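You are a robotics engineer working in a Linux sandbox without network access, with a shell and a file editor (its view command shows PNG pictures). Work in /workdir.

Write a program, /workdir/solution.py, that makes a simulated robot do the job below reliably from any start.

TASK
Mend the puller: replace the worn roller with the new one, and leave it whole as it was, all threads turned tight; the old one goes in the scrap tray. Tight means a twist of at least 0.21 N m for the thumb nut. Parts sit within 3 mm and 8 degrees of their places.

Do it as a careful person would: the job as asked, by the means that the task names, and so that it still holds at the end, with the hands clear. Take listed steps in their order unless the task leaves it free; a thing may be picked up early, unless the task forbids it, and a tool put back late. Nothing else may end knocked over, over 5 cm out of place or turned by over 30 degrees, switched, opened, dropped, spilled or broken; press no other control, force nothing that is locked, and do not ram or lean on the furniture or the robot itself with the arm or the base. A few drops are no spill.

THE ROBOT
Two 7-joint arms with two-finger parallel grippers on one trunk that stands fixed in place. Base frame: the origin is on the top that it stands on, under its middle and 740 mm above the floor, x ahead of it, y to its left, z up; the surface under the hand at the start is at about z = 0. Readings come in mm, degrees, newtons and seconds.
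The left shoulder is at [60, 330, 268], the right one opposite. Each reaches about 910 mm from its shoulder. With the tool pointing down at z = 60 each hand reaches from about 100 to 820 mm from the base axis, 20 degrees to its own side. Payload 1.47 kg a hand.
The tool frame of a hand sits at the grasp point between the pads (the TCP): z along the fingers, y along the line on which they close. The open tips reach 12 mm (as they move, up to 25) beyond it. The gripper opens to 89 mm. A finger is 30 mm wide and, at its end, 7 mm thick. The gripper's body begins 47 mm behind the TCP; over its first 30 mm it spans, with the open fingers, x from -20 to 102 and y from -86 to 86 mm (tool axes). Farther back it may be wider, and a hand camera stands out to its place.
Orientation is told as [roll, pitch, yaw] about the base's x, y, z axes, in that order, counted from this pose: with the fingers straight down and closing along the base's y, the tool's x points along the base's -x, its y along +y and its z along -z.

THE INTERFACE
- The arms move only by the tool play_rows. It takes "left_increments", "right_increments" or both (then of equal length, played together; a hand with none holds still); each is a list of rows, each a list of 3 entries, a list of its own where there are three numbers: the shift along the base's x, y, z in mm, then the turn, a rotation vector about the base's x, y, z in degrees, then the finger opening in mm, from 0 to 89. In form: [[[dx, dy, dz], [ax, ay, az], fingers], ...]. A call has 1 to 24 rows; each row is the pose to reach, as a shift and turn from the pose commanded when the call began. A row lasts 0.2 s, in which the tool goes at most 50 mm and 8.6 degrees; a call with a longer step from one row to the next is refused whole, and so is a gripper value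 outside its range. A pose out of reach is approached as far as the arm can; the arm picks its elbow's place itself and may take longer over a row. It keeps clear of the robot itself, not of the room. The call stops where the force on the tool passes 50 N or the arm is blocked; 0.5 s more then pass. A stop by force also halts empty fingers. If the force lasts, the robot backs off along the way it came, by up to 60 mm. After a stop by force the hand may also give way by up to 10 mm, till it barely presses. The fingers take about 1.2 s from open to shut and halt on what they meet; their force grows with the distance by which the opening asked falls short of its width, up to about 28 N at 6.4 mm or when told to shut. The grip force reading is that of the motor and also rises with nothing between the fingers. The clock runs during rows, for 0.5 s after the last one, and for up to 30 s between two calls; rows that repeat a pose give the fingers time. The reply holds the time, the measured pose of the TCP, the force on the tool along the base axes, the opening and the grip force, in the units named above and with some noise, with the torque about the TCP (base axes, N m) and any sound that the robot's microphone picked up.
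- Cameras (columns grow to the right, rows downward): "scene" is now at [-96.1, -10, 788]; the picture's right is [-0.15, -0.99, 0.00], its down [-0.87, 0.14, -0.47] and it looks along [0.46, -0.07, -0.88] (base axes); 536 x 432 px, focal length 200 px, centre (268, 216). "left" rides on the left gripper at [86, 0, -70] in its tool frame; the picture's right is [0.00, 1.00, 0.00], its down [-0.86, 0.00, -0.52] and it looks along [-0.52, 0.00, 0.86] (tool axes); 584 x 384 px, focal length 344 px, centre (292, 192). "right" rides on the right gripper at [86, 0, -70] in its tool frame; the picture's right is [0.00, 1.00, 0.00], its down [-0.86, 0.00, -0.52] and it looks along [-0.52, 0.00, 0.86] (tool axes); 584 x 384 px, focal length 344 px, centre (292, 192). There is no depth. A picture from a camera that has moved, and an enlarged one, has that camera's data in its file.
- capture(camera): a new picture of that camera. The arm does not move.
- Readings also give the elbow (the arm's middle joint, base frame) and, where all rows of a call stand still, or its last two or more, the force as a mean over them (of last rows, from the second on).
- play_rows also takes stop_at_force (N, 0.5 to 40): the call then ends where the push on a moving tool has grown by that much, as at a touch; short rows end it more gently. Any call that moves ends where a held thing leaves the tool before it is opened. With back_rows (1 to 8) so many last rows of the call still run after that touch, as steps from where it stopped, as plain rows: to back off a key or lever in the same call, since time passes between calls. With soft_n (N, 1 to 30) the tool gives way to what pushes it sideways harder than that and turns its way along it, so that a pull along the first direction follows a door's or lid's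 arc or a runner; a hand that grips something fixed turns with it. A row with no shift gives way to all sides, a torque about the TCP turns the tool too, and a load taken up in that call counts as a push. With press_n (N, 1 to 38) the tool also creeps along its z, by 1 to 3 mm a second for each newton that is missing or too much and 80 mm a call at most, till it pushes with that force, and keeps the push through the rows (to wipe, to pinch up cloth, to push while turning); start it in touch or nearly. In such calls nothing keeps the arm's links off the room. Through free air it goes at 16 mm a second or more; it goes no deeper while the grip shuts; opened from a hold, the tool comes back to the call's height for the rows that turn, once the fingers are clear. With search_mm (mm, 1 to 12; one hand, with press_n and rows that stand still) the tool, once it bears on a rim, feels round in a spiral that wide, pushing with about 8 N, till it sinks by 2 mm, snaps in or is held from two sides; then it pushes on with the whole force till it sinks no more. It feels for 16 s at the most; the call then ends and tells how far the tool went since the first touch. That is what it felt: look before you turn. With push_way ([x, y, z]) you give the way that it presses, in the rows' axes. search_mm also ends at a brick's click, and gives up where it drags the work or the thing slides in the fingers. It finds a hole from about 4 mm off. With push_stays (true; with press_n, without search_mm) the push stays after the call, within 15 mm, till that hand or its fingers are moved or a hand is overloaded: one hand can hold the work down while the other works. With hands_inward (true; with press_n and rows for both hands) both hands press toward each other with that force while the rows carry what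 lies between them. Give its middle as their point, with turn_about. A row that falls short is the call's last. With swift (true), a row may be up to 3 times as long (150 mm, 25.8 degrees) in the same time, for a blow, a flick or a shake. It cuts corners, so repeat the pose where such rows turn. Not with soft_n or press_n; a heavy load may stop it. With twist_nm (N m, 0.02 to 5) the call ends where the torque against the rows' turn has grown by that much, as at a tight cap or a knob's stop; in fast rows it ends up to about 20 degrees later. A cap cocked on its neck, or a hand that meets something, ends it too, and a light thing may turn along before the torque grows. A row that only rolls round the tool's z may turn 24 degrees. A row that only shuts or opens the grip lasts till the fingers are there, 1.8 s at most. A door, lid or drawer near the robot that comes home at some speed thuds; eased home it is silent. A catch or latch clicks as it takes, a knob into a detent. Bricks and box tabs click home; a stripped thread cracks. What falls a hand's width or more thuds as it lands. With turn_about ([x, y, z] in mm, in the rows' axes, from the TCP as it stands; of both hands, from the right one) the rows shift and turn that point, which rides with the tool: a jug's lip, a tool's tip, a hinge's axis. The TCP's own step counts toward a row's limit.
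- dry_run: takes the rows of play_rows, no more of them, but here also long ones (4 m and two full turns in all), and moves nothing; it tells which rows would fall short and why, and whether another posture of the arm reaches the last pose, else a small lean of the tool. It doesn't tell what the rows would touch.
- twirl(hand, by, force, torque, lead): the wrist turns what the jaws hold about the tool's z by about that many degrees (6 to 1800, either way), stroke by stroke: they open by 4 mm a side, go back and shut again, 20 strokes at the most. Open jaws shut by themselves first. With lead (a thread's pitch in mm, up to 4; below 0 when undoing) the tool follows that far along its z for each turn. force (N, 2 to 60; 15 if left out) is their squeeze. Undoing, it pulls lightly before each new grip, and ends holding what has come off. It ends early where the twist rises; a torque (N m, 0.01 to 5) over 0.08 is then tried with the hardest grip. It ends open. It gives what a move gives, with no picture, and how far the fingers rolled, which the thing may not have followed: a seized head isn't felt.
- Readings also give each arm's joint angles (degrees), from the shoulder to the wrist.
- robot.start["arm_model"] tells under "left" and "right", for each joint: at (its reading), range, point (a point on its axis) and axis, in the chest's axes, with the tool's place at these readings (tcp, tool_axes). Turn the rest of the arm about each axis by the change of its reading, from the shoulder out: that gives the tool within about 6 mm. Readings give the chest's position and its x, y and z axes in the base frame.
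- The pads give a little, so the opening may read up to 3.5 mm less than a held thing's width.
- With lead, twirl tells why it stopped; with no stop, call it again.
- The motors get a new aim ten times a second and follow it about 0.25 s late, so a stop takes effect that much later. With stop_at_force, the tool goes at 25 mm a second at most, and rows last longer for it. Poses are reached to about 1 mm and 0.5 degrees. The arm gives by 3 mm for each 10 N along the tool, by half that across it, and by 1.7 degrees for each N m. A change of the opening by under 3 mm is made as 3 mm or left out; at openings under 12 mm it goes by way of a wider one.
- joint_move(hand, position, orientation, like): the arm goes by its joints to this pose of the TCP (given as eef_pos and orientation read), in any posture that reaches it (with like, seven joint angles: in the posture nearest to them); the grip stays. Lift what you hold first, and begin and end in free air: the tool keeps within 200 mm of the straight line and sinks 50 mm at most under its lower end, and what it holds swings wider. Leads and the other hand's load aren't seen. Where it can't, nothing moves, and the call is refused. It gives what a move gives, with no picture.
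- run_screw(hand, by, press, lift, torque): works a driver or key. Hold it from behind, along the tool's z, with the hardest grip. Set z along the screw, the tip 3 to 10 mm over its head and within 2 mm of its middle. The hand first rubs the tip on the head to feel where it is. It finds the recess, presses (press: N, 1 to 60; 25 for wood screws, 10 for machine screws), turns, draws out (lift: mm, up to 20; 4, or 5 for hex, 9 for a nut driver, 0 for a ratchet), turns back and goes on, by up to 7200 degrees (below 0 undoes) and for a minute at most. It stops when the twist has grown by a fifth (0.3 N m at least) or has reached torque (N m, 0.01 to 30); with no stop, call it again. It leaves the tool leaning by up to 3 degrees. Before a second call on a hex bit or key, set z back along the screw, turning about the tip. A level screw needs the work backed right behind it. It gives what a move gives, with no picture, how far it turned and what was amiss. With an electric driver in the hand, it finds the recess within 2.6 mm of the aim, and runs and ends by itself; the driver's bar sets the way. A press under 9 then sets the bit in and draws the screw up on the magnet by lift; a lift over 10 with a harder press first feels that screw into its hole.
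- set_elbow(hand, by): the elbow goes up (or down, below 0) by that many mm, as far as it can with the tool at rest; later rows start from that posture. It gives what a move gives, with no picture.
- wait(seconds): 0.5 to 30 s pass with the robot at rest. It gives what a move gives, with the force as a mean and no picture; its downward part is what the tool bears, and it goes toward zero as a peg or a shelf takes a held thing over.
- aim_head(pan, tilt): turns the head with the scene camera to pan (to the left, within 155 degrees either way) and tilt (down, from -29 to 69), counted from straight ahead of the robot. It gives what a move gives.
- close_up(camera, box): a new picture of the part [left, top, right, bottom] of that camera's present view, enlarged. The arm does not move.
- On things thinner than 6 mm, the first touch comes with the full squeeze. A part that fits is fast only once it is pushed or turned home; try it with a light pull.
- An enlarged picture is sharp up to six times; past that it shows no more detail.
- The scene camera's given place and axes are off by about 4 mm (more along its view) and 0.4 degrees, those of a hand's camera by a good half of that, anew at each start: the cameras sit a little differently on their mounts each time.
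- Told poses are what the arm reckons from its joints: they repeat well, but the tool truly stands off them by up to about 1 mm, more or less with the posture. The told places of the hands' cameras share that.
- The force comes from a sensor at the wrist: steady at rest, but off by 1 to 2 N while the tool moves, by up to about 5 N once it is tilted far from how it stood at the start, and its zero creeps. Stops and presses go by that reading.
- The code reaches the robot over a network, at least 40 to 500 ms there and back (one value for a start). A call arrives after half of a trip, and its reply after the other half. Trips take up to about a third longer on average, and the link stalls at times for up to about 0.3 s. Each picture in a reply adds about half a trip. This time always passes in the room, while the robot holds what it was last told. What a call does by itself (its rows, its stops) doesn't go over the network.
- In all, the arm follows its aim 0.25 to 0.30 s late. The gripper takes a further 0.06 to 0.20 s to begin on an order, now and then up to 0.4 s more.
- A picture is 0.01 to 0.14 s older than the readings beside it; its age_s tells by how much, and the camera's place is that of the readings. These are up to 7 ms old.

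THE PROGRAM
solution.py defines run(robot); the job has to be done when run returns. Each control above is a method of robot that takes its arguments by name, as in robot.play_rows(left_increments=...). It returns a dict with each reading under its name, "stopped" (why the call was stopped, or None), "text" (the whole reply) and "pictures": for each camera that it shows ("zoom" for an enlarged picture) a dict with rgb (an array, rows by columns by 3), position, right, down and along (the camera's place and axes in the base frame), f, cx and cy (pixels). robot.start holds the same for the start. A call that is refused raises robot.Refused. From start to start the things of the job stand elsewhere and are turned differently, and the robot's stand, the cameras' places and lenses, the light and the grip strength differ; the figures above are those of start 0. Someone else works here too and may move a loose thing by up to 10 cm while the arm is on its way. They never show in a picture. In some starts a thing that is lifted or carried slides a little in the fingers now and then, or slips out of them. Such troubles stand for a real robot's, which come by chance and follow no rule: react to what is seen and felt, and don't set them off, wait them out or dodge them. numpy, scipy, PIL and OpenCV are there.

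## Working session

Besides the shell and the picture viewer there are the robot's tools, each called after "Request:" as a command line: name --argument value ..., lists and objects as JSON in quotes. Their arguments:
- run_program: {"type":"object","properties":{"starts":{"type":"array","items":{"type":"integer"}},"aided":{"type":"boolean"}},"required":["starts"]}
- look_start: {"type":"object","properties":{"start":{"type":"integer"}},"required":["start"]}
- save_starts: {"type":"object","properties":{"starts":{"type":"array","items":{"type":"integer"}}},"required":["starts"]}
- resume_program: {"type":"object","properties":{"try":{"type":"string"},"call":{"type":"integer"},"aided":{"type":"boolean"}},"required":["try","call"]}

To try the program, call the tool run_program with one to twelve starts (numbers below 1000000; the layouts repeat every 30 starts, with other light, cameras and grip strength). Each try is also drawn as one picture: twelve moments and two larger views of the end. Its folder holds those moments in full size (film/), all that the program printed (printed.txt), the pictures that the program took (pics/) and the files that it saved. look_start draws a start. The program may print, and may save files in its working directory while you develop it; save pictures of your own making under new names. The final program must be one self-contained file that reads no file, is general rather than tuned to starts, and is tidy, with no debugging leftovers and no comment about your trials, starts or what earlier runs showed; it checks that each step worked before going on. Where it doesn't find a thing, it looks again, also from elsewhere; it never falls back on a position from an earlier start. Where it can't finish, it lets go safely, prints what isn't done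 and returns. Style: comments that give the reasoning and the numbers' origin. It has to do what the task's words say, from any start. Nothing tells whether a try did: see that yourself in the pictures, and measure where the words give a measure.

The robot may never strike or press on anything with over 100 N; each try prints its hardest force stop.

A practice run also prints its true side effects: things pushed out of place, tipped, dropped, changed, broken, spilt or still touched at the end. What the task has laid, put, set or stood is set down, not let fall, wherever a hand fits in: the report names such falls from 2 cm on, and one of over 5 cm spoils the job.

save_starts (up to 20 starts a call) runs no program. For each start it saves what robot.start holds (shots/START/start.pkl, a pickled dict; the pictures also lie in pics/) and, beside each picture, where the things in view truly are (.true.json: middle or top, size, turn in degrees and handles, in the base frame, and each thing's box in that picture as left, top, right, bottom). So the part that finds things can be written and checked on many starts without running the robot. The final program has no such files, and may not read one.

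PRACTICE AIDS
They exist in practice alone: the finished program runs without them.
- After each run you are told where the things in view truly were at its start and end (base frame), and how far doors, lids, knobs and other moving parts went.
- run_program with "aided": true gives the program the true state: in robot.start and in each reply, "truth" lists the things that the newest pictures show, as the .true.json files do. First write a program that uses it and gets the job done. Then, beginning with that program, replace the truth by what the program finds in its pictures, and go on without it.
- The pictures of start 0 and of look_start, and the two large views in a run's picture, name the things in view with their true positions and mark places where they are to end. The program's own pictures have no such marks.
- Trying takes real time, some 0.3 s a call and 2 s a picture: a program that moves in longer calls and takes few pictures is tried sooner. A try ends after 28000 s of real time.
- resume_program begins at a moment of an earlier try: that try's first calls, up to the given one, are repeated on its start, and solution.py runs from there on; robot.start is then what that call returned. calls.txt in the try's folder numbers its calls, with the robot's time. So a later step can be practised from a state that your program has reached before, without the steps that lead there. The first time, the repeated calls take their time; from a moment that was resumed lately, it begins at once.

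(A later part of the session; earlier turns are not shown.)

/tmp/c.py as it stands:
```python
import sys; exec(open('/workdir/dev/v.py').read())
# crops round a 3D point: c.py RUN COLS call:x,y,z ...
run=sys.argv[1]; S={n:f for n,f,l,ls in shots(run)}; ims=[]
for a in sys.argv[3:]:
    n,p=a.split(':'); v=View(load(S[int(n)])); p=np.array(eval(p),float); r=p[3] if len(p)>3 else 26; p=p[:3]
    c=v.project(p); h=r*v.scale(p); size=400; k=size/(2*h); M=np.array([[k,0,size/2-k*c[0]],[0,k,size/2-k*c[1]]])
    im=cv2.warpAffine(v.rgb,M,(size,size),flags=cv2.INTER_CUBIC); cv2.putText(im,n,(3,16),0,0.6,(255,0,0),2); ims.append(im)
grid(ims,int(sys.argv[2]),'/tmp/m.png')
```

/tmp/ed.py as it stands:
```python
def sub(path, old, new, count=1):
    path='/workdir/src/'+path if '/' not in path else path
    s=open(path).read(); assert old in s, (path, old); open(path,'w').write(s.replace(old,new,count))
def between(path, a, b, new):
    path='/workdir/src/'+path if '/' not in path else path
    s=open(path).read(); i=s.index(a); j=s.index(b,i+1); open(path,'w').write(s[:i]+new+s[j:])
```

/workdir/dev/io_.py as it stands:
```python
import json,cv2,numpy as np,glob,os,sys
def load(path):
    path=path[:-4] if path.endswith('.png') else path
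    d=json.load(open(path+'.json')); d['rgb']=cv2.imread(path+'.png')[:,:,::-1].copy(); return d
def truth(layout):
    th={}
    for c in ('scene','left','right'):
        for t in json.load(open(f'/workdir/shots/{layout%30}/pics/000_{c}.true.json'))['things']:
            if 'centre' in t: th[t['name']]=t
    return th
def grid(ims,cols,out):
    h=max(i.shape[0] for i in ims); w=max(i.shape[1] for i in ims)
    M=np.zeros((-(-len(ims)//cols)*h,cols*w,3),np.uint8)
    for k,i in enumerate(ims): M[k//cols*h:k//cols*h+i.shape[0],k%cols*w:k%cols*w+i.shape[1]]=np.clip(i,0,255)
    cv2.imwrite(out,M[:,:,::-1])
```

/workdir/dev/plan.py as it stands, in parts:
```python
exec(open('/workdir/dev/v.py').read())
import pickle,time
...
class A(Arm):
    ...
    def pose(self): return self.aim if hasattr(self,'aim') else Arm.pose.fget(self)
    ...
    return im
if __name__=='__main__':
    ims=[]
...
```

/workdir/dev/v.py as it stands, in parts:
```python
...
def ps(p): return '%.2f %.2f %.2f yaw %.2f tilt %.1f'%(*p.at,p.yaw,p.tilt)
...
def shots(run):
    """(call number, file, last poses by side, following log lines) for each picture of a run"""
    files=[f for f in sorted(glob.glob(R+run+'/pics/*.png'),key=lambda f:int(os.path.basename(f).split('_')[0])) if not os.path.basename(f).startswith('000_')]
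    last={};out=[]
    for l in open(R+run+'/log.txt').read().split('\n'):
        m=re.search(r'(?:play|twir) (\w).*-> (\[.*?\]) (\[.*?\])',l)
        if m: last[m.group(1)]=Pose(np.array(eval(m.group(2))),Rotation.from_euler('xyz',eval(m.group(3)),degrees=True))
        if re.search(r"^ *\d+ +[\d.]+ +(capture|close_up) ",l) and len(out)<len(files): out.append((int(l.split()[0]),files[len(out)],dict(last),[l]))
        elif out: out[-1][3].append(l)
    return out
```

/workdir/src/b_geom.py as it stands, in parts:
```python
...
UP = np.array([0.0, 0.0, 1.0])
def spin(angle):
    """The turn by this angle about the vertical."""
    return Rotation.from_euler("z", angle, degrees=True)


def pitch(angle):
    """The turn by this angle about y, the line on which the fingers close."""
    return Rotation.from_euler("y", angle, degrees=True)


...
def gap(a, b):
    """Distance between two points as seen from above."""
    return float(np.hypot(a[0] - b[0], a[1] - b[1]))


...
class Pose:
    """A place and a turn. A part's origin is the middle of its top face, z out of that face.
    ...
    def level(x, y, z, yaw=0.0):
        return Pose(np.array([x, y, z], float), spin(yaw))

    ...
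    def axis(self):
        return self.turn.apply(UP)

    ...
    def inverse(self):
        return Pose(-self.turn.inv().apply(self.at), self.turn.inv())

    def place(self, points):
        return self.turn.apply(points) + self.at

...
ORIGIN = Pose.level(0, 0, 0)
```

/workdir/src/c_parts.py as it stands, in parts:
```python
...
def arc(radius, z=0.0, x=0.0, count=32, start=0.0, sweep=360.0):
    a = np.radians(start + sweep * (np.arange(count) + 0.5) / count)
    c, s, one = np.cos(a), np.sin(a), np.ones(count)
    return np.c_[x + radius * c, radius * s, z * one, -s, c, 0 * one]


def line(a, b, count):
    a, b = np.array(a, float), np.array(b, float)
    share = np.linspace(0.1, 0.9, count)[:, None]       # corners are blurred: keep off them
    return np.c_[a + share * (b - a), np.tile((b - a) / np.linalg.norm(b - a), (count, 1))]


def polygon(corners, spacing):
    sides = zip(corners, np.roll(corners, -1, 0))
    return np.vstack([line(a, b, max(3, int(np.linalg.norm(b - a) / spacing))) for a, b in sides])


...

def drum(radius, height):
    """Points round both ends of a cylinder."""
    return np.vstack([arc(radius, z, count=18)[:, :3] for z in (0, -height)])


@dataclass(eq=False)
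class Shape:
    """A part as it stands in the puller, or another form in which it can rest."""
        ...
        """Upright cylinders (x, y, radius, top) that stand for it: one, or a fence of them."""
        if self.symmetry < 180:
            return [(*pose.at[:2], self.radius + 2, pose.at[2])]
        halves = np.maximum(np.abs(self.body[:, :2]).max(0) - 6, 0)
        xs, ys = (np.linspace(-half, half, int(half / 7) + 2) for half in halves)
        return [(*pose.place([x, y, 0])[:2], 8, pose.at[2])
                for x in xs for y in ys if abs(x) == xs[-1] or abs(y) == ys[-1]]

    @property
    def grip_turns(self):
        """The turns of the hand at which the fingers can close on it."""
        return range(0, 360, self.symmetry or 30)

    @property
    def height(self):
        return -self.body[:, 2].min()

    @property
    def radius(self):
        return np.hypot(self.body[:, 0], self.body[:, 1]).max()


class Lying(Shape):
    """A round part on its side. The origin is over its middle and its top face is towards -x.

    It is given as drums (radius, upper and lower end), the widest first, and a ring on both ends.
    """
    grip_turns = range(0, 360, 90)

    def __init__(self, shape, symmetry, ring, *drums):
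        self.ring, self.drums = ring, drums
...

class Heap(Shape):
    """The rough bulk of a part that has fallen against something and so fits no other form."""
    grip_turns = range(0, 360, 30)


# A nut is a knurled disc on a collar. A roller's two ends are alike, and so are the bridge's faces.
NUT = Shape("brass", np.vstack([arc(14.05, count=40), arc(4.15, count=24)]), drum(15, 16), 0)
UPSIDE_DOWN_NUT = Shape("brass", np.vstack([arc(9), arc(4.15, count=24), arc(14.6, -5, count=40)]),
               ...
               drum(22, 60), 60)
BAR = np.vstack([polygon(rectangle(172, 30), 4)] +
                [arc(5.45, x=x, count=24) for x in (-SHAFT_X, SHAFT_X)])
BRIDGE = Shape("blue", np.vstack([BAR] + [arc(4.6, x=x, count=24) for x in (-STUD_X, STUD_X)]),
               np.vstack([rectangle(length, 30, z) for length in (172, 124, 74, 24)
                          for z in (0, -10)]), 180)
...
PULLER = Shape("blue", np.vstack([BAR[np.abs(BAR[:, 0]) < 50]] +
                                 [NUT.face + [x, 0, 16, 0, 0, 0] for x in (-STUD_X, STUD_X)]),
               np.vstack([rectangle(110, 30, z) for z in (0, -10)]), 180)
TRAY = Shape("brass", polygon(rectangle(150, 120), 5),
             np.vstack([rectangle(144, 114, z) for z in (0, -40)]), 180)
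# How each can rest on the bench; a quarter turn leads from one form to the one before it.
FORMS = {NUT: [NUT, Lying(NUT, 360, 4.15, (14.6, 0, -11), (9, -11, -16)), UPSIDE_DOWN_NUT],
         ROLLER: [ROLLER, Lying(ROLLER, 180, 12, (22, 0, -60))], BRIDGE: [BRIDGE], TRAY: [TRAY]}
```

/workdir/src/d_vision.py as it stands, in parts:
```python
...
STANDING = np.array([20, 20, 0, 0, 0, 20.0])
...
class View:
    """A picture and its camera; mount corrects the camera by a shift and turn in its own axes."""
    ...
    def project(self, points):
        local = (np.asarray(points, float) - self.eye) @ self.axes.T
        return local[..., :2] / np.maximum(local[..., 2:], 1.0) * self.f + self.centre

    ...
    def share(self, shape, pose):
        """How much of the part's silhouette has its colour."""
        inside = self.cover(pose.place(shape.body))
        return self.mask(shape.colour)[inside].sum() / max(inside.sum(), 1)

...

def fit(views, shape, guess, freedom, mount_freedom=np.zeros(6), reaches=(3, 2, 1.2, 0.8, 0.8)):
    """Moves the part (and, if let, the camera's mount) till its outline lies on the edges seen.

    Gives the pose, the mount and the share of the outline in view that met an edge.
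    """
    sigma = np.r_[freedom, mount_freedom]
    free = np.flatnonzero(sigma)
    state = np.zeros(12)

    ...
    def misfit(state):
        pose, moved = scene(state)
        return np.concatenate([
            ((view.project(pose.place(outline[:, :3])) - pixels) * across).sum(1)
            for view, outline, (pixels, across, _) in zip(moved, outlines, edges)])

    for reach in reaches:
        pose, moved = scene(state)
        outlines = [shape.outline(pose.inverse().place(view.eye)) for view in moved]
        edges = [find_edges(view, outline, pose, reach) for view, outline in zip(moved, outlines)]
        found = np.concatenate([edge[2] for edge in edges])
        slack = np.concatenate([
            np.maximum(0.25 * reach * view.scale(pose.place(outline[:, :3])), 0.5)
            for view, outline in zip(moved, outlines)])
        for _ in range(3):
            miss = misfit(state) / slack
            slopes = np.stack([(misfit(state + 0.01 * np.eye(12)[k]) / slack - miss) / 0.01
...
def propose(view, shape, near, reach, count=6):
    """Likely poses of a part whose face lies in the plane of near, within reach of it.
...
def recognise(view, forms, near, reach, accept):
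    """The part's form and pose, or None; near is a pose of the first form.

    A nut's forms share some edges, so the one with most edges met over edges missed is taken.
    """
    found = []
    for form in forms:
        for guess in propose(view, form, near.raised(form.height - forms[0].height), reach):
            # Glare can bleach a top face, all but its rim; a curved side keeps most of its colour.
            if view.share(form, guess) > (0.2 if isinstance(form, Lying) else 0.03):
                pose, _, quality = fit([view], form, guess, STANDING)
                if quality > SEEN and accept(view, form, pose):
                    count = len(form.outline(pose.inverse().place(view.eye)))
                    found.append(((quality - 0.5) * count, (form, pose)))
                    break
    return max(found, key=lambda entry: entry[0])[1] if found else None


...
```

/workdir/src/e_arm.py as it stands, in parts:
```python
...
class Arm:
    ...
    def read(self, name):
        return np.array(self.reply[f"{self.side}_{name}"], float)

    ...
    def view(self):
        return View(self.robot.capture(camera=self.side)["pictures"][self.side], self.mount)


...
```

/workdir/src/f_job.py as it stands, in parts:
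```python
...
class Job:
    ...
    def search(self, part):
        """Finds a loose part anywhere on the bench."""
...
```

View /tmp/m.png

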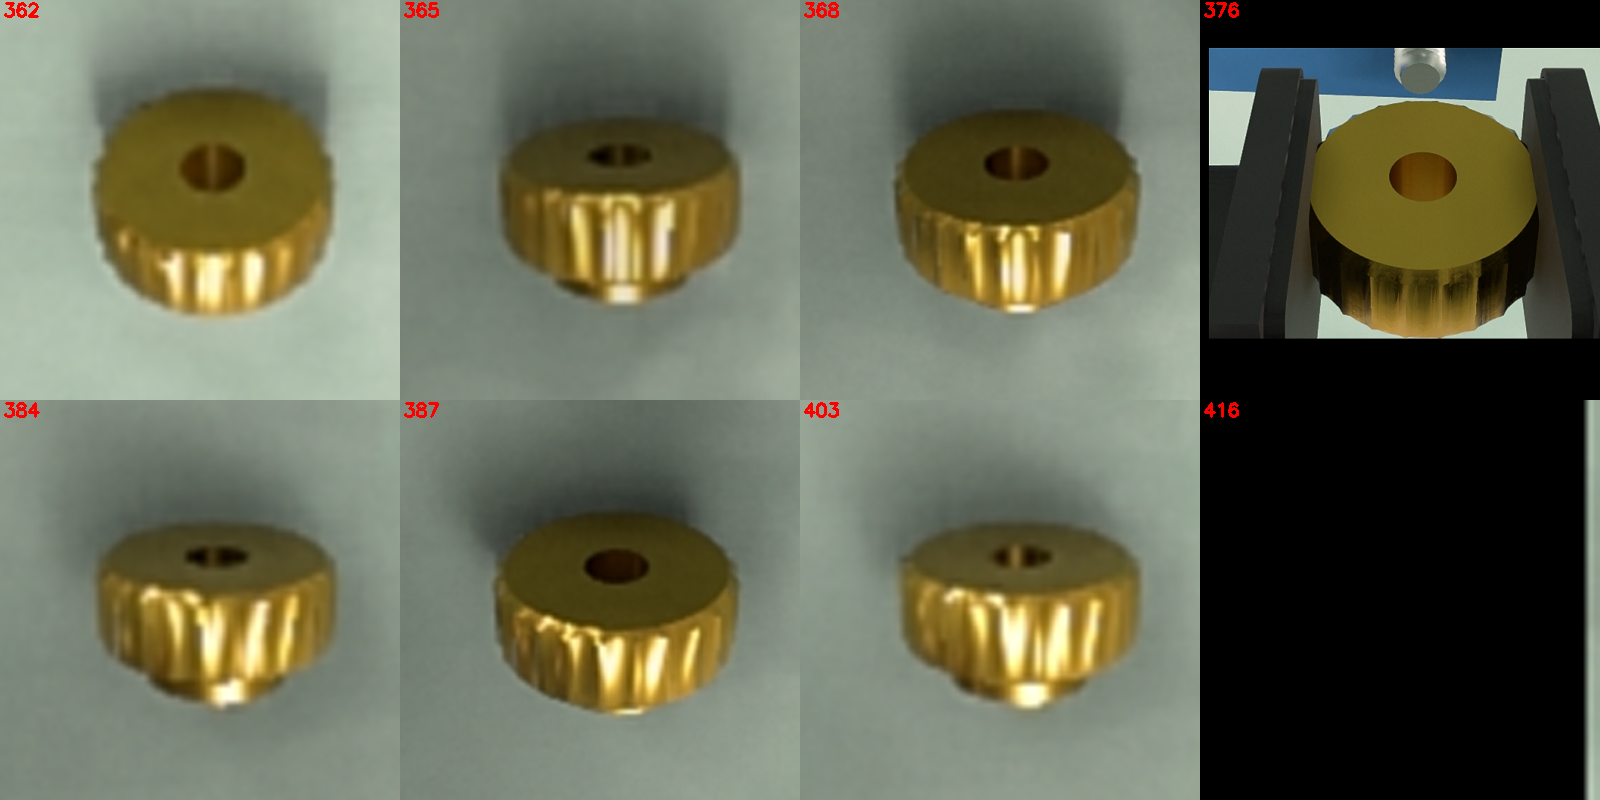

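```bash
cd /workdir; python /tmp/c.py 020_start6 4 342:445,102,8 347:445,102,8 350:445,102,8 395:231,82,136 411:338,18,14 412:338,18,14 423:338,18,14 424:338,18,14; grep -E "thumb nut \[" runs/020_start9/log.txt | cut -c1-220 | sed -n 1,30p
```

```text
   9   24.0    aim_head {'pan': 0, 'tilt': 62} knurled roller [280.0, -13.0, 52.0] y-90.0 t0; new roller [222.0, 196.0, 30.0] y32.0 t0; bearing bridge [280.0, 10.0, 89.0] y-90.0 t0; thumb nut [280.0, 82.0, 102.0] y-90.0 
 266  517.2    capture {'camera': 'right'} new roller [280.0, 33.0, 52.0] y32.0 t0; thumb nut [210.0, 117.0, 8.0] y-117.0 t0; thumb nut [181.0, -101.0, 8.0] y-77.0 t0; worn roller [307.0, -262.0, 34.0] y-94.0 t0; hinge r
 289  566.8    capture {'camera': 'right'} thumb nut [280.0, 82.0, 130.0] y-81.0 t0
 331  658.1    capture {'camera': 'right'} thumb nut [280.0, 82.0, 102.0] y-81.0 t0
 340  680.0    capture {'camera': 'right'} thumb nut [280.0, 82.0, 102.0] y-86.0 t0
 353  703.1    capture {'camera': 'right'} thumb nut [280.0, -63.0, 130.0] y8.0 t0
 395  800.0    capture {'camera': 'right'} thumb nut [280.0, -62.0, 102.0] y-1.0 t0
 404  821.7    capture {'camera': 'right'} thumb nut [280.0, -62.0, 102.0] y-7.0 t0
```

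View /tmp/m.png

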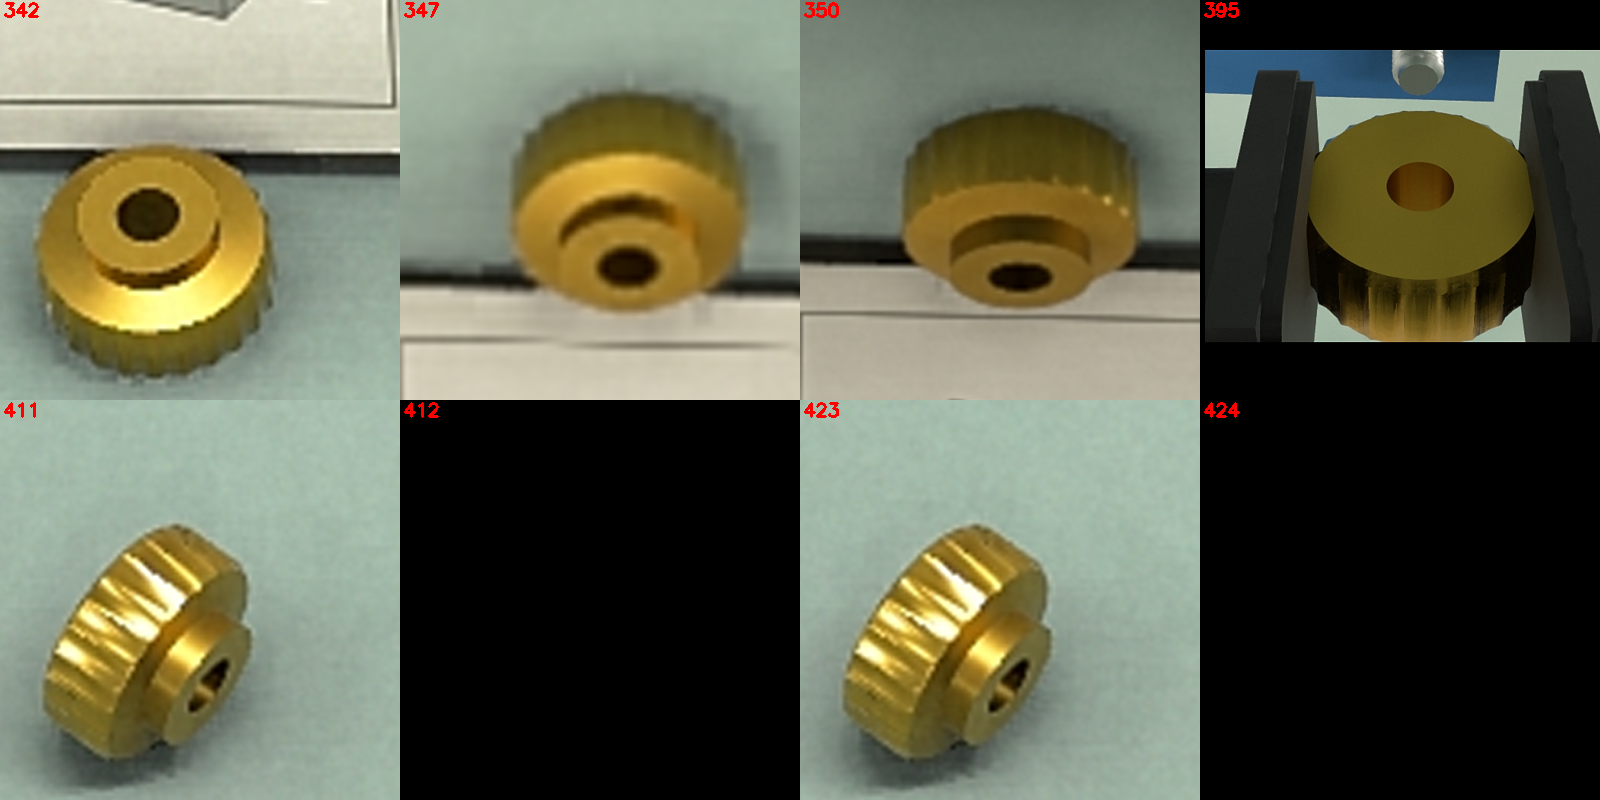

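```bash
cd /workdir; mkdir -p old/src_020; cp src/* old/src_020/; cat > /tmp/e2.py <<'EOF'
exec(open('/tmp/ed.py').read())
c='c_parts.py'
between(c,'def drum(radius, height):','@dataclass(eq=False)\nclass Shape','')
between(c,'class Lying(Shape):','class Heap(Shape):','''class Round(Shape):
    """A part given by its rims (radius, z) from the top down and a ring on each end, pitched
    over by an angle. On its side, its origin is over its middle and its top is towards -x."""

    def __init__(self, colour, rims, ring, angle=0, face=None, symmetry=0):
        self.rims, self.ring = np.array(rims, float), ring
        turned = pitch(angle).apply(np.vstack([arc(r, z, count=20)[:, :3] for r, z in rims]))
        middle = (turned.min(0) + turned.max(0)) / 2
        self.upright = Pose(-np.r_[middle[:2], turned[:, 2].max()], pitch(angle))
        super().__init__(colour, face, turned + self.upright.at, symmetry)

    @property
    def grip_turns(self):
        return range(0, 360, 90) if self.lies else super().grip_turns

    def outline(self, eye):
        """What shows from there of the rims, the rings and the lines where the sides turn away."""
        eye = self.upright.inverse().place(eye)
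        radii, heights = self.rims.T
        edges = [arc(r, z) for r, z in self.rims]
        edges.append(arc(self.ring, 0 if eye[2] > 0 else heights[-1], count=20))
        for (r, upper), (_, lower) in zip(self.rims, self.rims[1:]):
            half = np.arccos(r / max(gap(eye, ORIGIN.at), r))
            for angle in np.degrees(np.arctan2(eye[1], eye[0]) + np.array([half, -half])):
                rim = spin(angle).apply([r, 0, 0])
                edges.append(line(rim + upper * UP, rim + lower * UP, int(upper - lower) // 3))
        edges = np.vstack(edges)
        rays = eye - edges[:, :3]
        rays /= np.linalg.norm(rays, axis=1, keepdims=True)
        x, y, z = (edges[:, None, :3] + np.arange(1, 30)[:, None] * rays[:, None]).T
        hidden = np.hypot(x, y) < np.interp(-z, -heights, radii, 0, 0) - 0.3
        edges = edges[~hidden.any(0)]
        return np.c_[self.upright.place(edges[:, :3]), self.upright.turn.apply(edges[:, 3:])]


''')
sub(c,'''    @property
    def grip_turns(self):
        """The turns''','''    @property
    def lies(self):
        return abs(self.upright.axis[2]) < 0.5

    @property
    def grip_turns(self):
        """The turns''')
between(c,'NUT = Shape("brass"','BAR = np.vstack','''NUT_RIMS, ROLLER_RIMS = [(14.3, 0), (14.6, -9.5), (9, -12), (9, -16)], [(21.7, 0), (21.7, -60)]
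NUT = Round("brass", NUT_RIMS, 4.15, face=np.vstack([arc(14.05, count=40), arc(4.15, count=24)]))
ROLLER = Round("red", ROLLER_RIMS, 12.05, symmetry=60, face=np.vstack([
    arc(21, -0.45), arc(12.05, count=40), polygon(arc(6.9, count=6, start=-30)[:, :3], 1.1)]))
''')
s=open('/workdir/src/'+c).read(); i=s.index('FORMS = {')
open('/workdir/src/'+c,'w').write(s[:i]+'''FORMS = {NUT: [NUT, Round("brass", NUT_RIMS, 4.15, -90, symmetry=360),
               Round("brass", NUT_RIMS, 4.15, 180)],
         ROLLER: [ROLLER, Round("red", ROLLER_RIMS, 12.05, -90, symmetry=180)],
         BRIDGE: [BRIDGE], TRAY: [TRAY]}
''')
EOF
python /tmp/e2.py; cat > /tmp/t.py <<'EOF'
exec(open('/workdir/dev/v.py').read())
S={n:f for n,f,l,ls in shots('020_start6')}
U,L=FORMS[NUT][2],FORMS[NUT][1]
print(NUT.height,NUT.radius,L.height,L.radius,U.height,U.upright.at,L.upright.at)
def drawo(view,shape,pose,txt):
    px=view.project(pose.place(shape.outline(pose.inverse().place(view.eye))[:,:3]))
    c=(px.min(0)+px.max(0))/2; h=(px.max(0)-px.min(0)).max()*0.6; size=450
    k=size/(2*h); M=np.array([[k,0,size/2-k*c[0]],[0,k,size/2-k*c[1]]])
    im=cv2.warpAffine(view.rgb,M,(size,size),flags=cv2.INTER_CUBIC)
    for p in px: cv2.circle(im,tuple(np.clip(np.round((M@[*p,1])*16),-1e5,1e5).astype(int).tolist()),24,(255,0,255),-1,cv2.LINE_AA,4)
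    cv2.putText(im,txt,(3,14),0,0.5,(0,0,0),3); cv2.putText(im,txt,(3,14),0,0.5,(255,255,255),1)
    return im
cases=[(342,U,(444,102,0)),(350,U,(445,102,0)),(362,L,(360,20,-94)),(365,L,(360,20,-94)),(368,L,(360,20,-94)),(384,L,(339,19,-128)),(387,L,(339,19,-128)),(411,L,(338,18,-128))]
if __name__=='__main__':
  ims=[]
  for n,form,(x,y,yaw) in cases:
    v=View(load(S[n])); g=Pose.level(x,y,form.height,yaw)
    g=propose(v,form,g,8,1)[0]
    p,_,q=fit([v],form,g,STANDING); print(n,ps(g),'|',ps(p),q,v.share(form,p))
    ims.append(drawo(v,form,p,'%d q%.2f'%(n,q)))
  grid(ims,4,'/tmp/m.png')
EOF
python /tmp/t.py
```

```text
16.0 14.600000000000001 28.840499545378023 16.232244869659834 16.0 [  0.  -0. -16.] [ -8.    -0.   -14.42]
342 437.70 107.60 16.00 yaw 0.00 tilt 0.0 | 437.34 107.66 16.00 yaw 0.31 tilt 0.0 0.953125 0.9465191332411249
350 450.60 104.80 16.00 yaw 0.00 tilt 0.0 | 451.22 104.78 16.00 yaw -9.56 tilt 0.0 0.8666666666666667 0.9707602339181286
362 361.25 17.81 28.84 yaw -94.00 tilt 0.0 | 361.56 17.95 28.84 yaw -93.67 tilt 0.0 0.8902439024390244 0.9247135842880524
365 362.65 17.71 28.84 yaw -94.00 tilt 0.0 | 362.64 17.97 28.84 yaw -92.82 tilt 0.0 0.8061224489795918 0.8554964539007093
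368 361.25 17.81 28.84 yaw -95.73 tilt 0.0 | 362.03 17.78 28.84 yaw -93.29 tilt 0.0 0.7954545454545454 0.9224779959377116
384 339.36 16.05 28.84 yaw -129.73 tilt 0.0 | 339.28 16.04 28.84 yaw -128.64 tilt 0.0 0.74 0.8600174978127734
387 338.93 15.50 28.84 yaw -129.73 tilt 0.0 | 339.11 15.65 28.84 yaw -128.10 tilt 0.0 0.8409090909090909 0.9143148588915335
411 331.74 20.22 28.84 yaw -90.94 tilt 0.0 | 331.69 20.24 28.84 yaw -92.19 tilt 0.0 0.5172413793103449 0.7815384615384615
```

View /tmp/m.png

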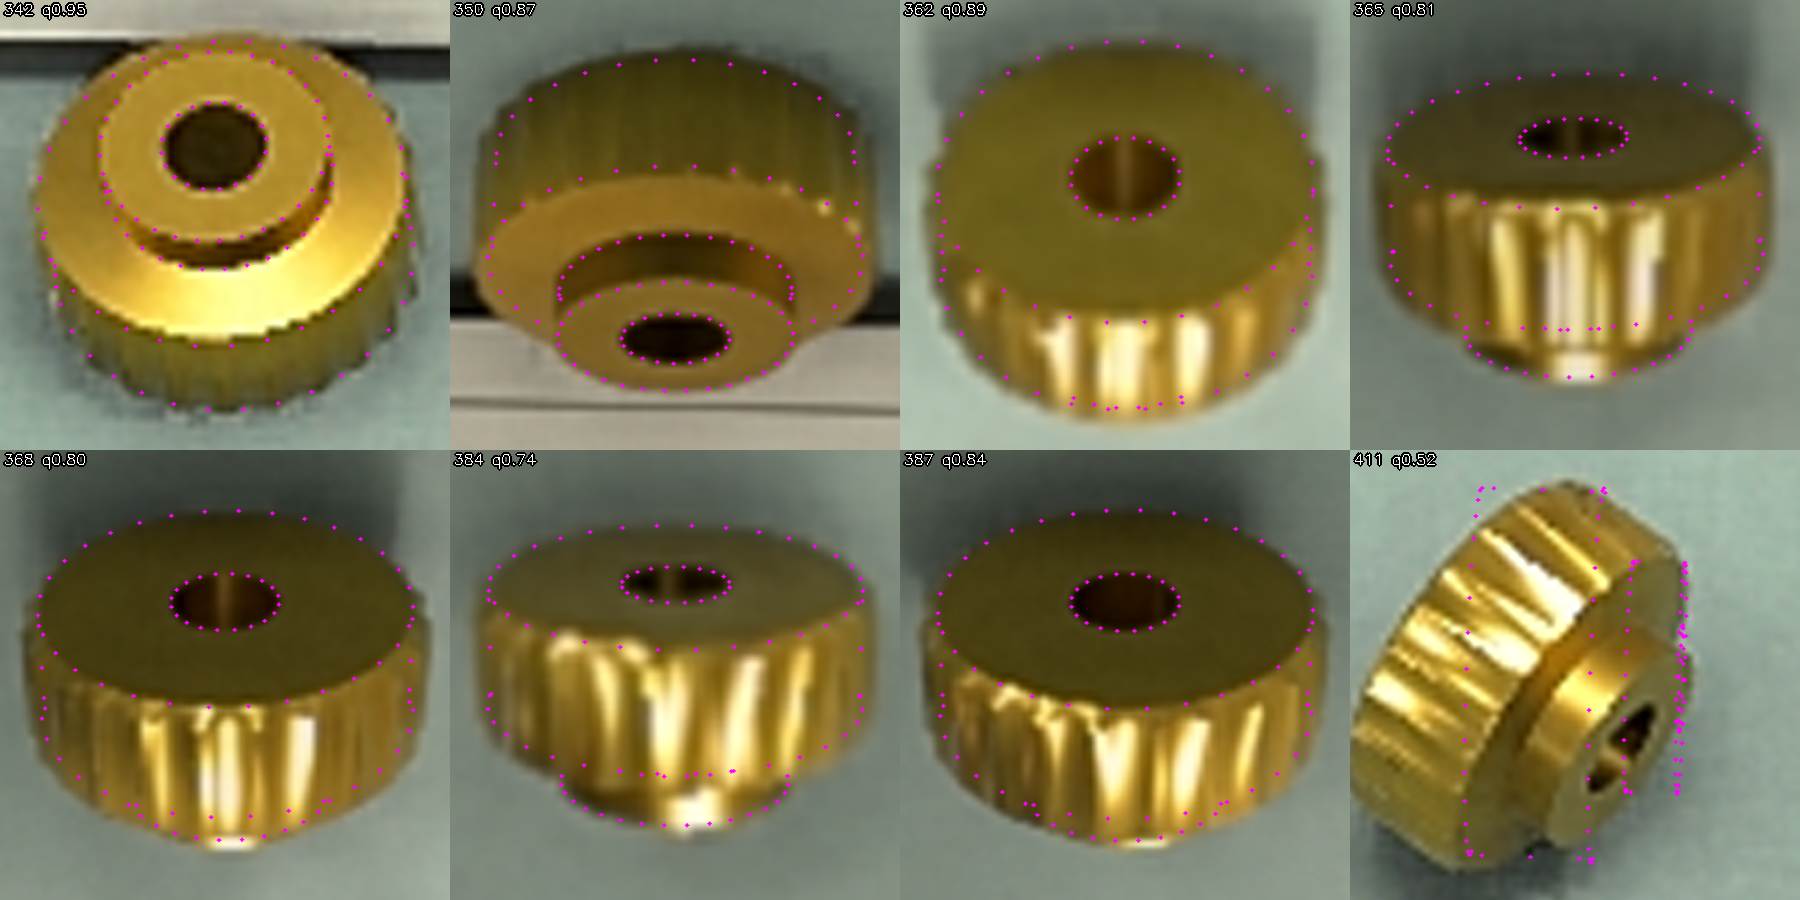

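```bash
cd /workdir; cat > /tmp/t2.py <<'EOF'
exec(open('/tmp/t.py').read().split("if __name__")[0])
import itertools
V={n:View(load(S[n])) for n,_,_ in cases+[(347,0,0)]}
G={342:(437.3,107.7,0),347:(452,106,0),350:(451.2,104.8,0),362:(361.6,18,-94),365:(362.6,18,-93),368:(362,17.8,-93),384:(339.3,16,-128),387:(339.1,15.6,-128),411:(333,23,-128)}
def score(rims,show=False):
    U=Round('brass',rims,4.15,180); L=Round('brass',rims,4.15,-90,symmetry=360); qs=[]; ims=[]
    for n,(x,y,yaw) in G.items():
        form=U if n<360 else L
        p,_,q=fit([V[n]],form,Pose.level(x,y,form.height,yaw),STANDING); qs.append(q)
        if show and n!=347: ims.append(drawo(V[n],form,p,'%d q%.2f'%(n,q))); print(n,ps(p))
    if show: grid(ims,4,'/tmp/m.png')
    return np.array(qs)
res=[]
for r0,r1,z1,z2 in itertools.product((14.1,14.5),(15,15.4),(-9.5,-10.2),(-11.5,-12.2)):
    for rims in ([(r0,0),(r1,z1),(9,z2),(9,-16)],[(r0,0),(r1,-1),(r1,z1),(9,z2),(9,-16)]):
        q=score(rims); res.append((q.mean(),rims,q))
res.sort(key=lambda r:-r[0])
for r in res[:8]: print('%.3f'%r[0],r[1],r[2])
score(res[0][1],True)
EOF
python /tmp/t2.py
```

```text
16.0 14.600000000000001 28.840499545378023 16.232244869659834 16.0 [  0.  -0. -16.] [ -8.    -0.   -14.42]
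0.849 [(14.1, 0), (15.4, -10.2), (9, -12.2), (9, -16)] [0.89 0.87 0.91 0.94 0.89 0.93 0.84 0.96 0.41]
0.844 [(14.5, 0), (15.4, -10.2), (9, -12.2), (9, -16)] [0.93 0.81 0.91 0.96 0.88 0.94 0.82 0.94 0.42]
0.841 [(14.1, 0), (15.4, -10.2), (9, -11.5), (9, -16)] [0.91 0.89 0.87 0.94 0.89 0.93 0.84 0.96 0.33]
0.836 [(14.5, 0), (15.4, -10.2), (9, -11.5), (9, -16)] [0.91 0.89 0.85 0.96 0.88 0.94 0.82 0.94 0.34]
0.832 [(14.1, 0), (15.4, -1), (15.4, -10.2), (9, -12.2), (9, -16)] [0.91 0.92 0.92 0.91 0.81 0.87 0.77 0.92 0.47]
0.831 [(14.5, 0), (15.4, -9.5), (9, -12.2), (9, -16)] [0.92 0.91 0.86 0.96 0.87 0.9  0.79 0.89 0.38]
0.828 [(14.5, 0), (15.4, -9.5), (9, -11.5), (9, -16)] [0.88 0.92 0.88 0.96 0.87 0.9  0.78 0.89 0.37]
0.827 [(14.1, 0), (15, -10.2), (9, -12.2), (9, -16)] [0.93 0.76 0.86 0.93 0.86 0.9  0.83 0.93 0.43]
342 437.09 107.55 16.00 yaw -2.77 tilt 0.0
350 451.17 104.83 16.00 yaw -9.28 tilt 0.0
362 361.66 19.01 30.42 yaw -93.29 tilt 0.0
365 362.50 18.30 30.42 yaw -93.46 tilt 0.0
368 361.96 18.17 30.42 yaw -93.65 tilt 0.0
384 339.54 16.27 30.42 yaw -128.07 tilt 0.0
387 339.33 16.09 30.42 yaw -128.33 tilt 0.0
411 332.53 23.29 30.42 yaw -121.33 tilt 0.0
```

View /tmp/m.png

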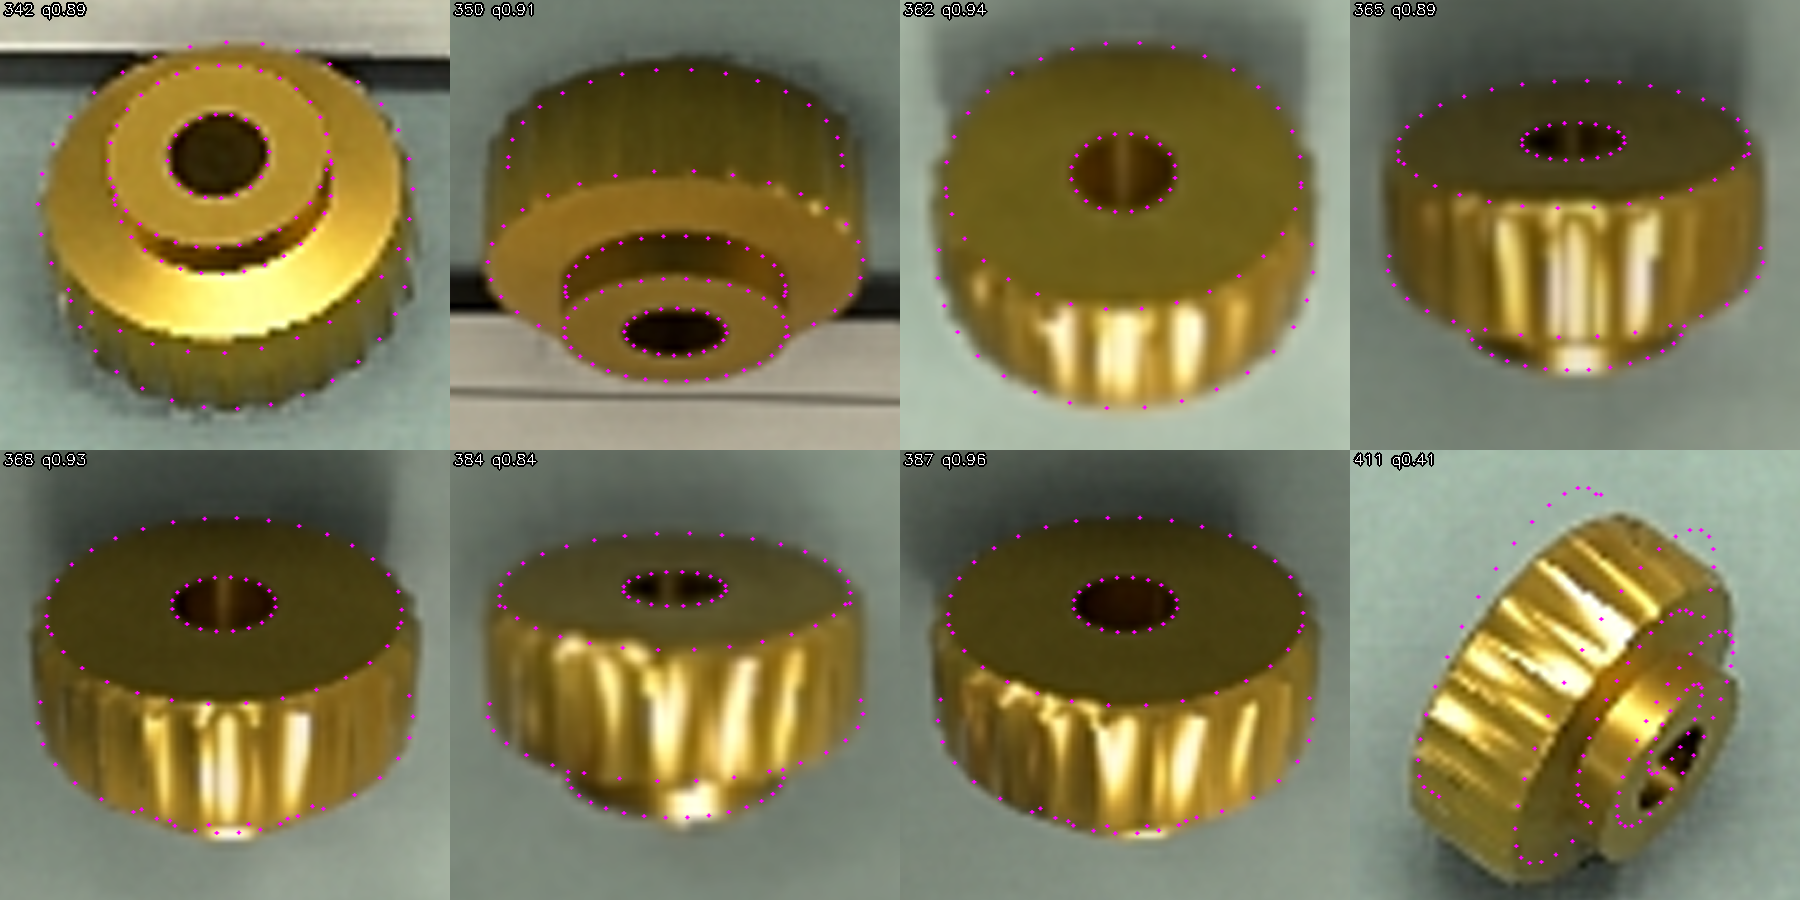

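```bash
cd /workdir; ls runs/020_start6 runs/020_start6/pics | head -24; ls runs; cat runs/020_start6/pics/$(ls runs/020_start6/pics | grep json | sed -n 20p); grep -m3 -n "capture {'camera': 'right'} " runs/020_start6/log.txt | cut -c1-200; grep -n "fit PULLER" runs/020_start6/log.txt
```

```text
runs/020_start6:
calls.txt
film
film.png
log.txt
pics
printed.txt
solution.py

runs/020_start6/pics:
000_left.json
000_left.png
000_right.json
000_right.png
000_scene.json
000_scene.png
012_scene.json
012_scene.png
013_zoom.json
013_zoom.png
015_scene.json
015_scene.png
016_zoom.json
016_zoom.png
003_start0
004_start0
005_start0
006_start0
007_start0
008_start0
009_start0
010_start0
011_start0
012_start0
013_start1
013_start10
013_start12
013_start16
013_start2
013_start21
013_start22
013_start25
013_start27
013_start29
013_start3
013_start7
014_start0
014_start12
014_start16
014_start2
014_start25
014_start3
015_start0
015_start12
015_start2
015_start3
016_start0
016_start1
016_start12
016_start16
016_start2
016_start3
017_start3
018_start3
019_start1
019_start16
019_start17
019_start3
019_start4
019_start5
019_start6
019_start7
020_start15
020_start16
020_start17
020_start18
020_start6
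020_start7
020_start8
020_start9
{"position": [419.6, 130.5, 250.6], "right": [0.474, -0.8806, 0.0015], "down": [-0.7553, -0.4057, 0.5148], "along": [-0.4526, -0.2451, -0.8573], "f": 343.7, "cx": 292.0, "cy": 192.0, "age_s": 0.127}46:  27   39.3    capture {'camera': 'right'} scrap tray [260.0, -260.0, 20.0] y-94.0 t0; film puller leaflet [555.0, -30.0, 133.0] y-90.0 t0
51:  30   43.0    capture {'camera': 'right'} 
56:  33   46.6    capture {'camera': 'right'} 
20:  14   23.1    fit PULLER <222.92 14.99 94.00 y90.1 t0.0> q0.99 
47:  27   39.3    fit PULLER <227.05 7.75 94.00 y90.1 t0.0> q0.85 
52:  30   43.0    fit PULLER <232.99 7.48 94.00 y90.1 t0.0> q0.79 
57:  33   46.6    fit PULLER <232.43 12.86 94.00 y90.0 t0.0> q0.86 
58:  33   46.6    fit PULLER <229.69 10.32 94.00 y89.8 t0.0> q0.94 [-3.23 -2.27  2.44 -0.11 -0.14 -0.24]
```

```bash
cd /workdir; cat > /tmp/e3.py <<'EOF'
exec(open('/tmp/ed.py').read())
c='c_parts.py'
sub(c,'[(14.3, 0), (14.6, -9.5), (9, -12), (9, -16)]','[(14.2, 0), (15.2, -10.2), (9, -12), (9, -16)]')
sub(c,'''        for (r, upper), (_, lower) in zip(self.rims, self.rims[1:]):''','''        for r, upper, lower in zip(np.maximum(radii[:-1], radii[1:]), heights, heights[1:]):''')
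d='d_vision.py'
sub(d,'isinstance(form, Lying)','form.lies')
sub(d,'def fit(views, shape, guess, freedom,','def fit(views, outline_from, guess, freedom,')
sub(d,'''        outlines = [shape.outline(pose.inverse().place(view.eye)) for view in moved]''','''        outlines = [outline_from(pose.inverse().place(view.eye)) for view in moved]''')
EOF
python - <<'EOF'
s=open('/tmp/e3.py').read().split("sub(d,'def fit(")[0]
exec(s)
EOF
cat > dev/reg.py <<'EOF'
exec(open('/workdir/dev/v.py').read())
import time,pickle
NAMES={'thumb nut':NUT,'new roller':ROLLER,'worn roller':ROLLER,'bridge':BRIDGE,'scrap tray':TRAY}
def cases(run):
    seen=[]; mount=np.zeros(6); out=[]
    files={n:f for n,f,l,ls in shots(run)}; last=None; cap=None; who=None
    for l in open(R+run+'/log.txt'):
        for m in re.finditer(r'([a-z][a-z ]+) (\[[-\d., ]+\]) y([-\d.]+) t([\d.]+)',l):
            if 'capture' in l or 'close_up' in l or 'aim_head' in l:
                seen.append((m.group(1).strip().replace('bearing ',''),np.array(eval(m.group(2))),float(m.group(3)),float(m.group(4))))
        m=re.search(r'fit PULLER.*\[(.*)\]',l)
        if m: mount=np.array(m.group(1).split(),float)
        if re.search(r'\d +capture ',l): cap=int(l.split()[0])
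        m=re.search(r'>> search \( ([a-z ]+)',l)
        if m: who=m.group(1).strip()
        m=re.search(r'<< look \( (\w+) ([a-z ]+) (\d+)\) = (\w+)',l); job=None
        if m and cap in files: job=(cap,m.group(2),int(m.group(3)),mount if m.group(1)=='right' else np.zeros(6))
        if "close_up {'camera': 'scene'" in l and who and int(l.split()[0]) in files and load(files[int(l.split()[0])])['f']>500: job=(int(l.split()[0]),who,45,np.zeros(6))
        if job:
            v=View(load(files[job[0]]),job[3])
            for name,c,yaw,tilt in seen[::-1]:
                if name==job[1] and c[2]<45 and np.all(np.abs(v.project(c)/v.size-0.5)<0.42) :
                    out.append((run,job[0],files[job[0]],name,job[2],job[3],c,yaw,tilt)); break
    return out
def test(case):
    run,n,f,name,reach,mount,c,yaw,tilt=case; shape=NAMES[name]; v=View(load(f),mount); t0=time.time()
    near=Pose.level(c[0]+5,c[1]-4,shape.height)
    r=recognise(v,FORMS[shape],near,reach,lambda v,form,p: gap(p.at,c)<35)
    want=0 if tilt<10 else 1 if 80<tilt<100 else 2 if tilt>170 else -1
    if shape is not NUT and want==2: want=0
    if r is None: return (run,n,name,want,None,0,0,time.time()-t0)
    form,p=r
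    return (run,n,name,want,FORMS[shape].index(form),gap(p.at,c),fit([v],form,p,STANDING)[2],time.time()-t0)
if __name__=='__main__':
    from multiprocessing import Pool
    cs=[c for g in sys.argv[2:] for run in sorted(glob.glob(R+g)) for c in cases(os.path.basename(run)) if sys.argv[1] in c[3] or sys.argv[1]=='all']
    with Pool(2) as p: res=p.map(test,cs)
    ok=[r for r in res if r[3]==r[4]]
    for key in sorted({(r[2],r[3]) for r in ok}):
        a=np.array([r[5:] for r in ok if (r[2],r[3])==key]); print(key,len(a),'err med %.1f max %.1f'%(np.median(a[:,0]),a[:,0].max()),'q',np.percentile(a[:,1],[0,5,50]).round(2),'t max %.1f'%a[:,2].max())
    for r in res:
        if r[3]!=r[4]: print('BAD %s %d %s want %s got %s err %.1f q %.2f'%r[:7])
EOF
export OMP_NUM_THREADS=1 OPENBLAS_NUM_THREADS=1; time python dev/reg.py all '019_*' '020_*'
```

```text
('bridge', 0) 37 err med 0.9 max 5.7 q [0.92 0.98 1.  ] t max 0.3
('new roller', 0) 70 err med 1.1 max 32.0 q [0.92 0.94 0.99] t max 0.7
('new roller', 1) 9 err med 1.4 max 9.8 q [0.86 0.89 0.97] t max 0.7
('scrap tray', 0) 32 err med 1.7 max 6.2 q [0.81 0.81 0.91] t max 0.3
('thumb nut', 0) 62 err med 1.0 max 17.0 q [0.82 0.88 0.96] t max 1.0
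('thumb nut', 1) 4 err med 5.7 max 9.8 q [0.75 0.75 0.85] t max 0.5
('thumb nut', 2) 126 err med 0.9 max 9.6 q [0.74 0.88 0.94] t max 1.0
BAD 019_start1 379 thumb nut want 0 got None err 0.0 q 0.00
BAD 019_start17 556 thumb nut want 2 got None err 0.0 q 0.00
BAD 019_start17 565 thumb nut want 2 got None err 0.0 q 0.00
BAD 019_start4 212 new roller want -1 got None err 0.0 q 0.00
BAD 019_start4 214 new roller want -1 got None err 0.0 q 0.00
BAD 019_start4 219 new roller want -1 got 1 err 4.3 q 0.86
BAD 019_start4 222 new roller want -1 got None err 0.0 q 0.00
BAD 019_start4 270 new roller want 0 got None err 0.0 q 0.00
BAD 019_start4 274 new roller want 0 got None err 0.0 q 0.00
BAD 019_start4 421 thumb nut want 0 got None err 0.0 q 0.00
BAD 020_start17 220 thumb nut want 0 got None err 0.0 q 0.00
BAD 020_start6 322 thumb nut want 0 got None err 0.0 q 0.00
BAD 020_start6 362 thumb nut want 1 got 0 err 10.5 q 0.95
BAD 020_start6 365 thumb nut want 1 got 0 err 2.1 q 0.69
BAD 020_start6 384 thumb nut want 1 got 0 err 2.9 q 0.74
BAD 020_start6 403 thumb nut want 1 got 0 err 2.6 q 0.81
BAD 020_start8 206 thumb nut want 0 got None err 0.0 q 0.00
BAD 020_start8 209 thumb nut want 0 got None err 0.0 q 0.00
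real	1m33.881s
user	2m55.126s
sys	0m2.841s
```

```bash
cd /workdir; cat >> dev/v.py <<'EOF'
def drawo(view,shape,pose,txt='',size=400):
    px=view.project(pose.place(shape.outline(pose.inverse().place(view.eye))[:,:3]))
    c=(px.min(0)+px.max(0))/2; h=(px.max(0)-px.min(0)).max()*0.75
    k=size/(2*h); M=np.array([[k,0,size/2-k*c[0]],[0,k,size/2-k*c[1]]])
    im=cv2.warpAffine(view.rgb,M,(size,size),flags=cv2.INTER_CUBIC)
    for p in px: cv2.circle(im,tuple(np.clip(np.round((M@[*p,1])*16),-1e5,1e5).astype(int).tolist()),24,(255,0,255),-1,cv2.LINE_AA,4)
    cv2.putText(im,txt,(3,14),0,0.5,(0,0,0),3); cv2.putText(im,txt,(3,14),0,0.5,(255,255,255),1)
    return im
EOF
cat > /tmp/b.py <<'EOF'
import sys
args=sys.argv[1:]; sys.argv=sys.argv[:1]
exec(open('/workdir/dev/reg.py').read().split("if __name__")[0])
ims=[]
for a in args:
    run,n=a.split(':'); case=[c for c in cases(run) if c[1]==int(n)][0]
    run,n,f,name,reach,mount,c,yaw,tilt=case; shape=NAMES[name]; v=View(load(f),mount)
    r=recognise(v,FORMS[shape],Pose.level(c[0]+5,c[1]-4,shape.height),reach,lambda v,form,p: gap(p.at,c)<35)
    if r is None: r=(shape,Pose.level(c[0],c[1],shape.height)); t='NONE'
    else: t='q%.2f'%fit([v],r[0],r[1],STANDING)[2]
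    ims.append(drawo(v,*r,a+' '+t))
grid(ims,5,'/tmp/m.png')
EOF
python /tmp/b.py 019_start1:379 019_start17:556 019_start4:270 019_start4:421 020_start17:220 020_start6:322 020_start6:362 020_start6:403 020_start8:206 019_start4:219
```

```text
(no output)
```

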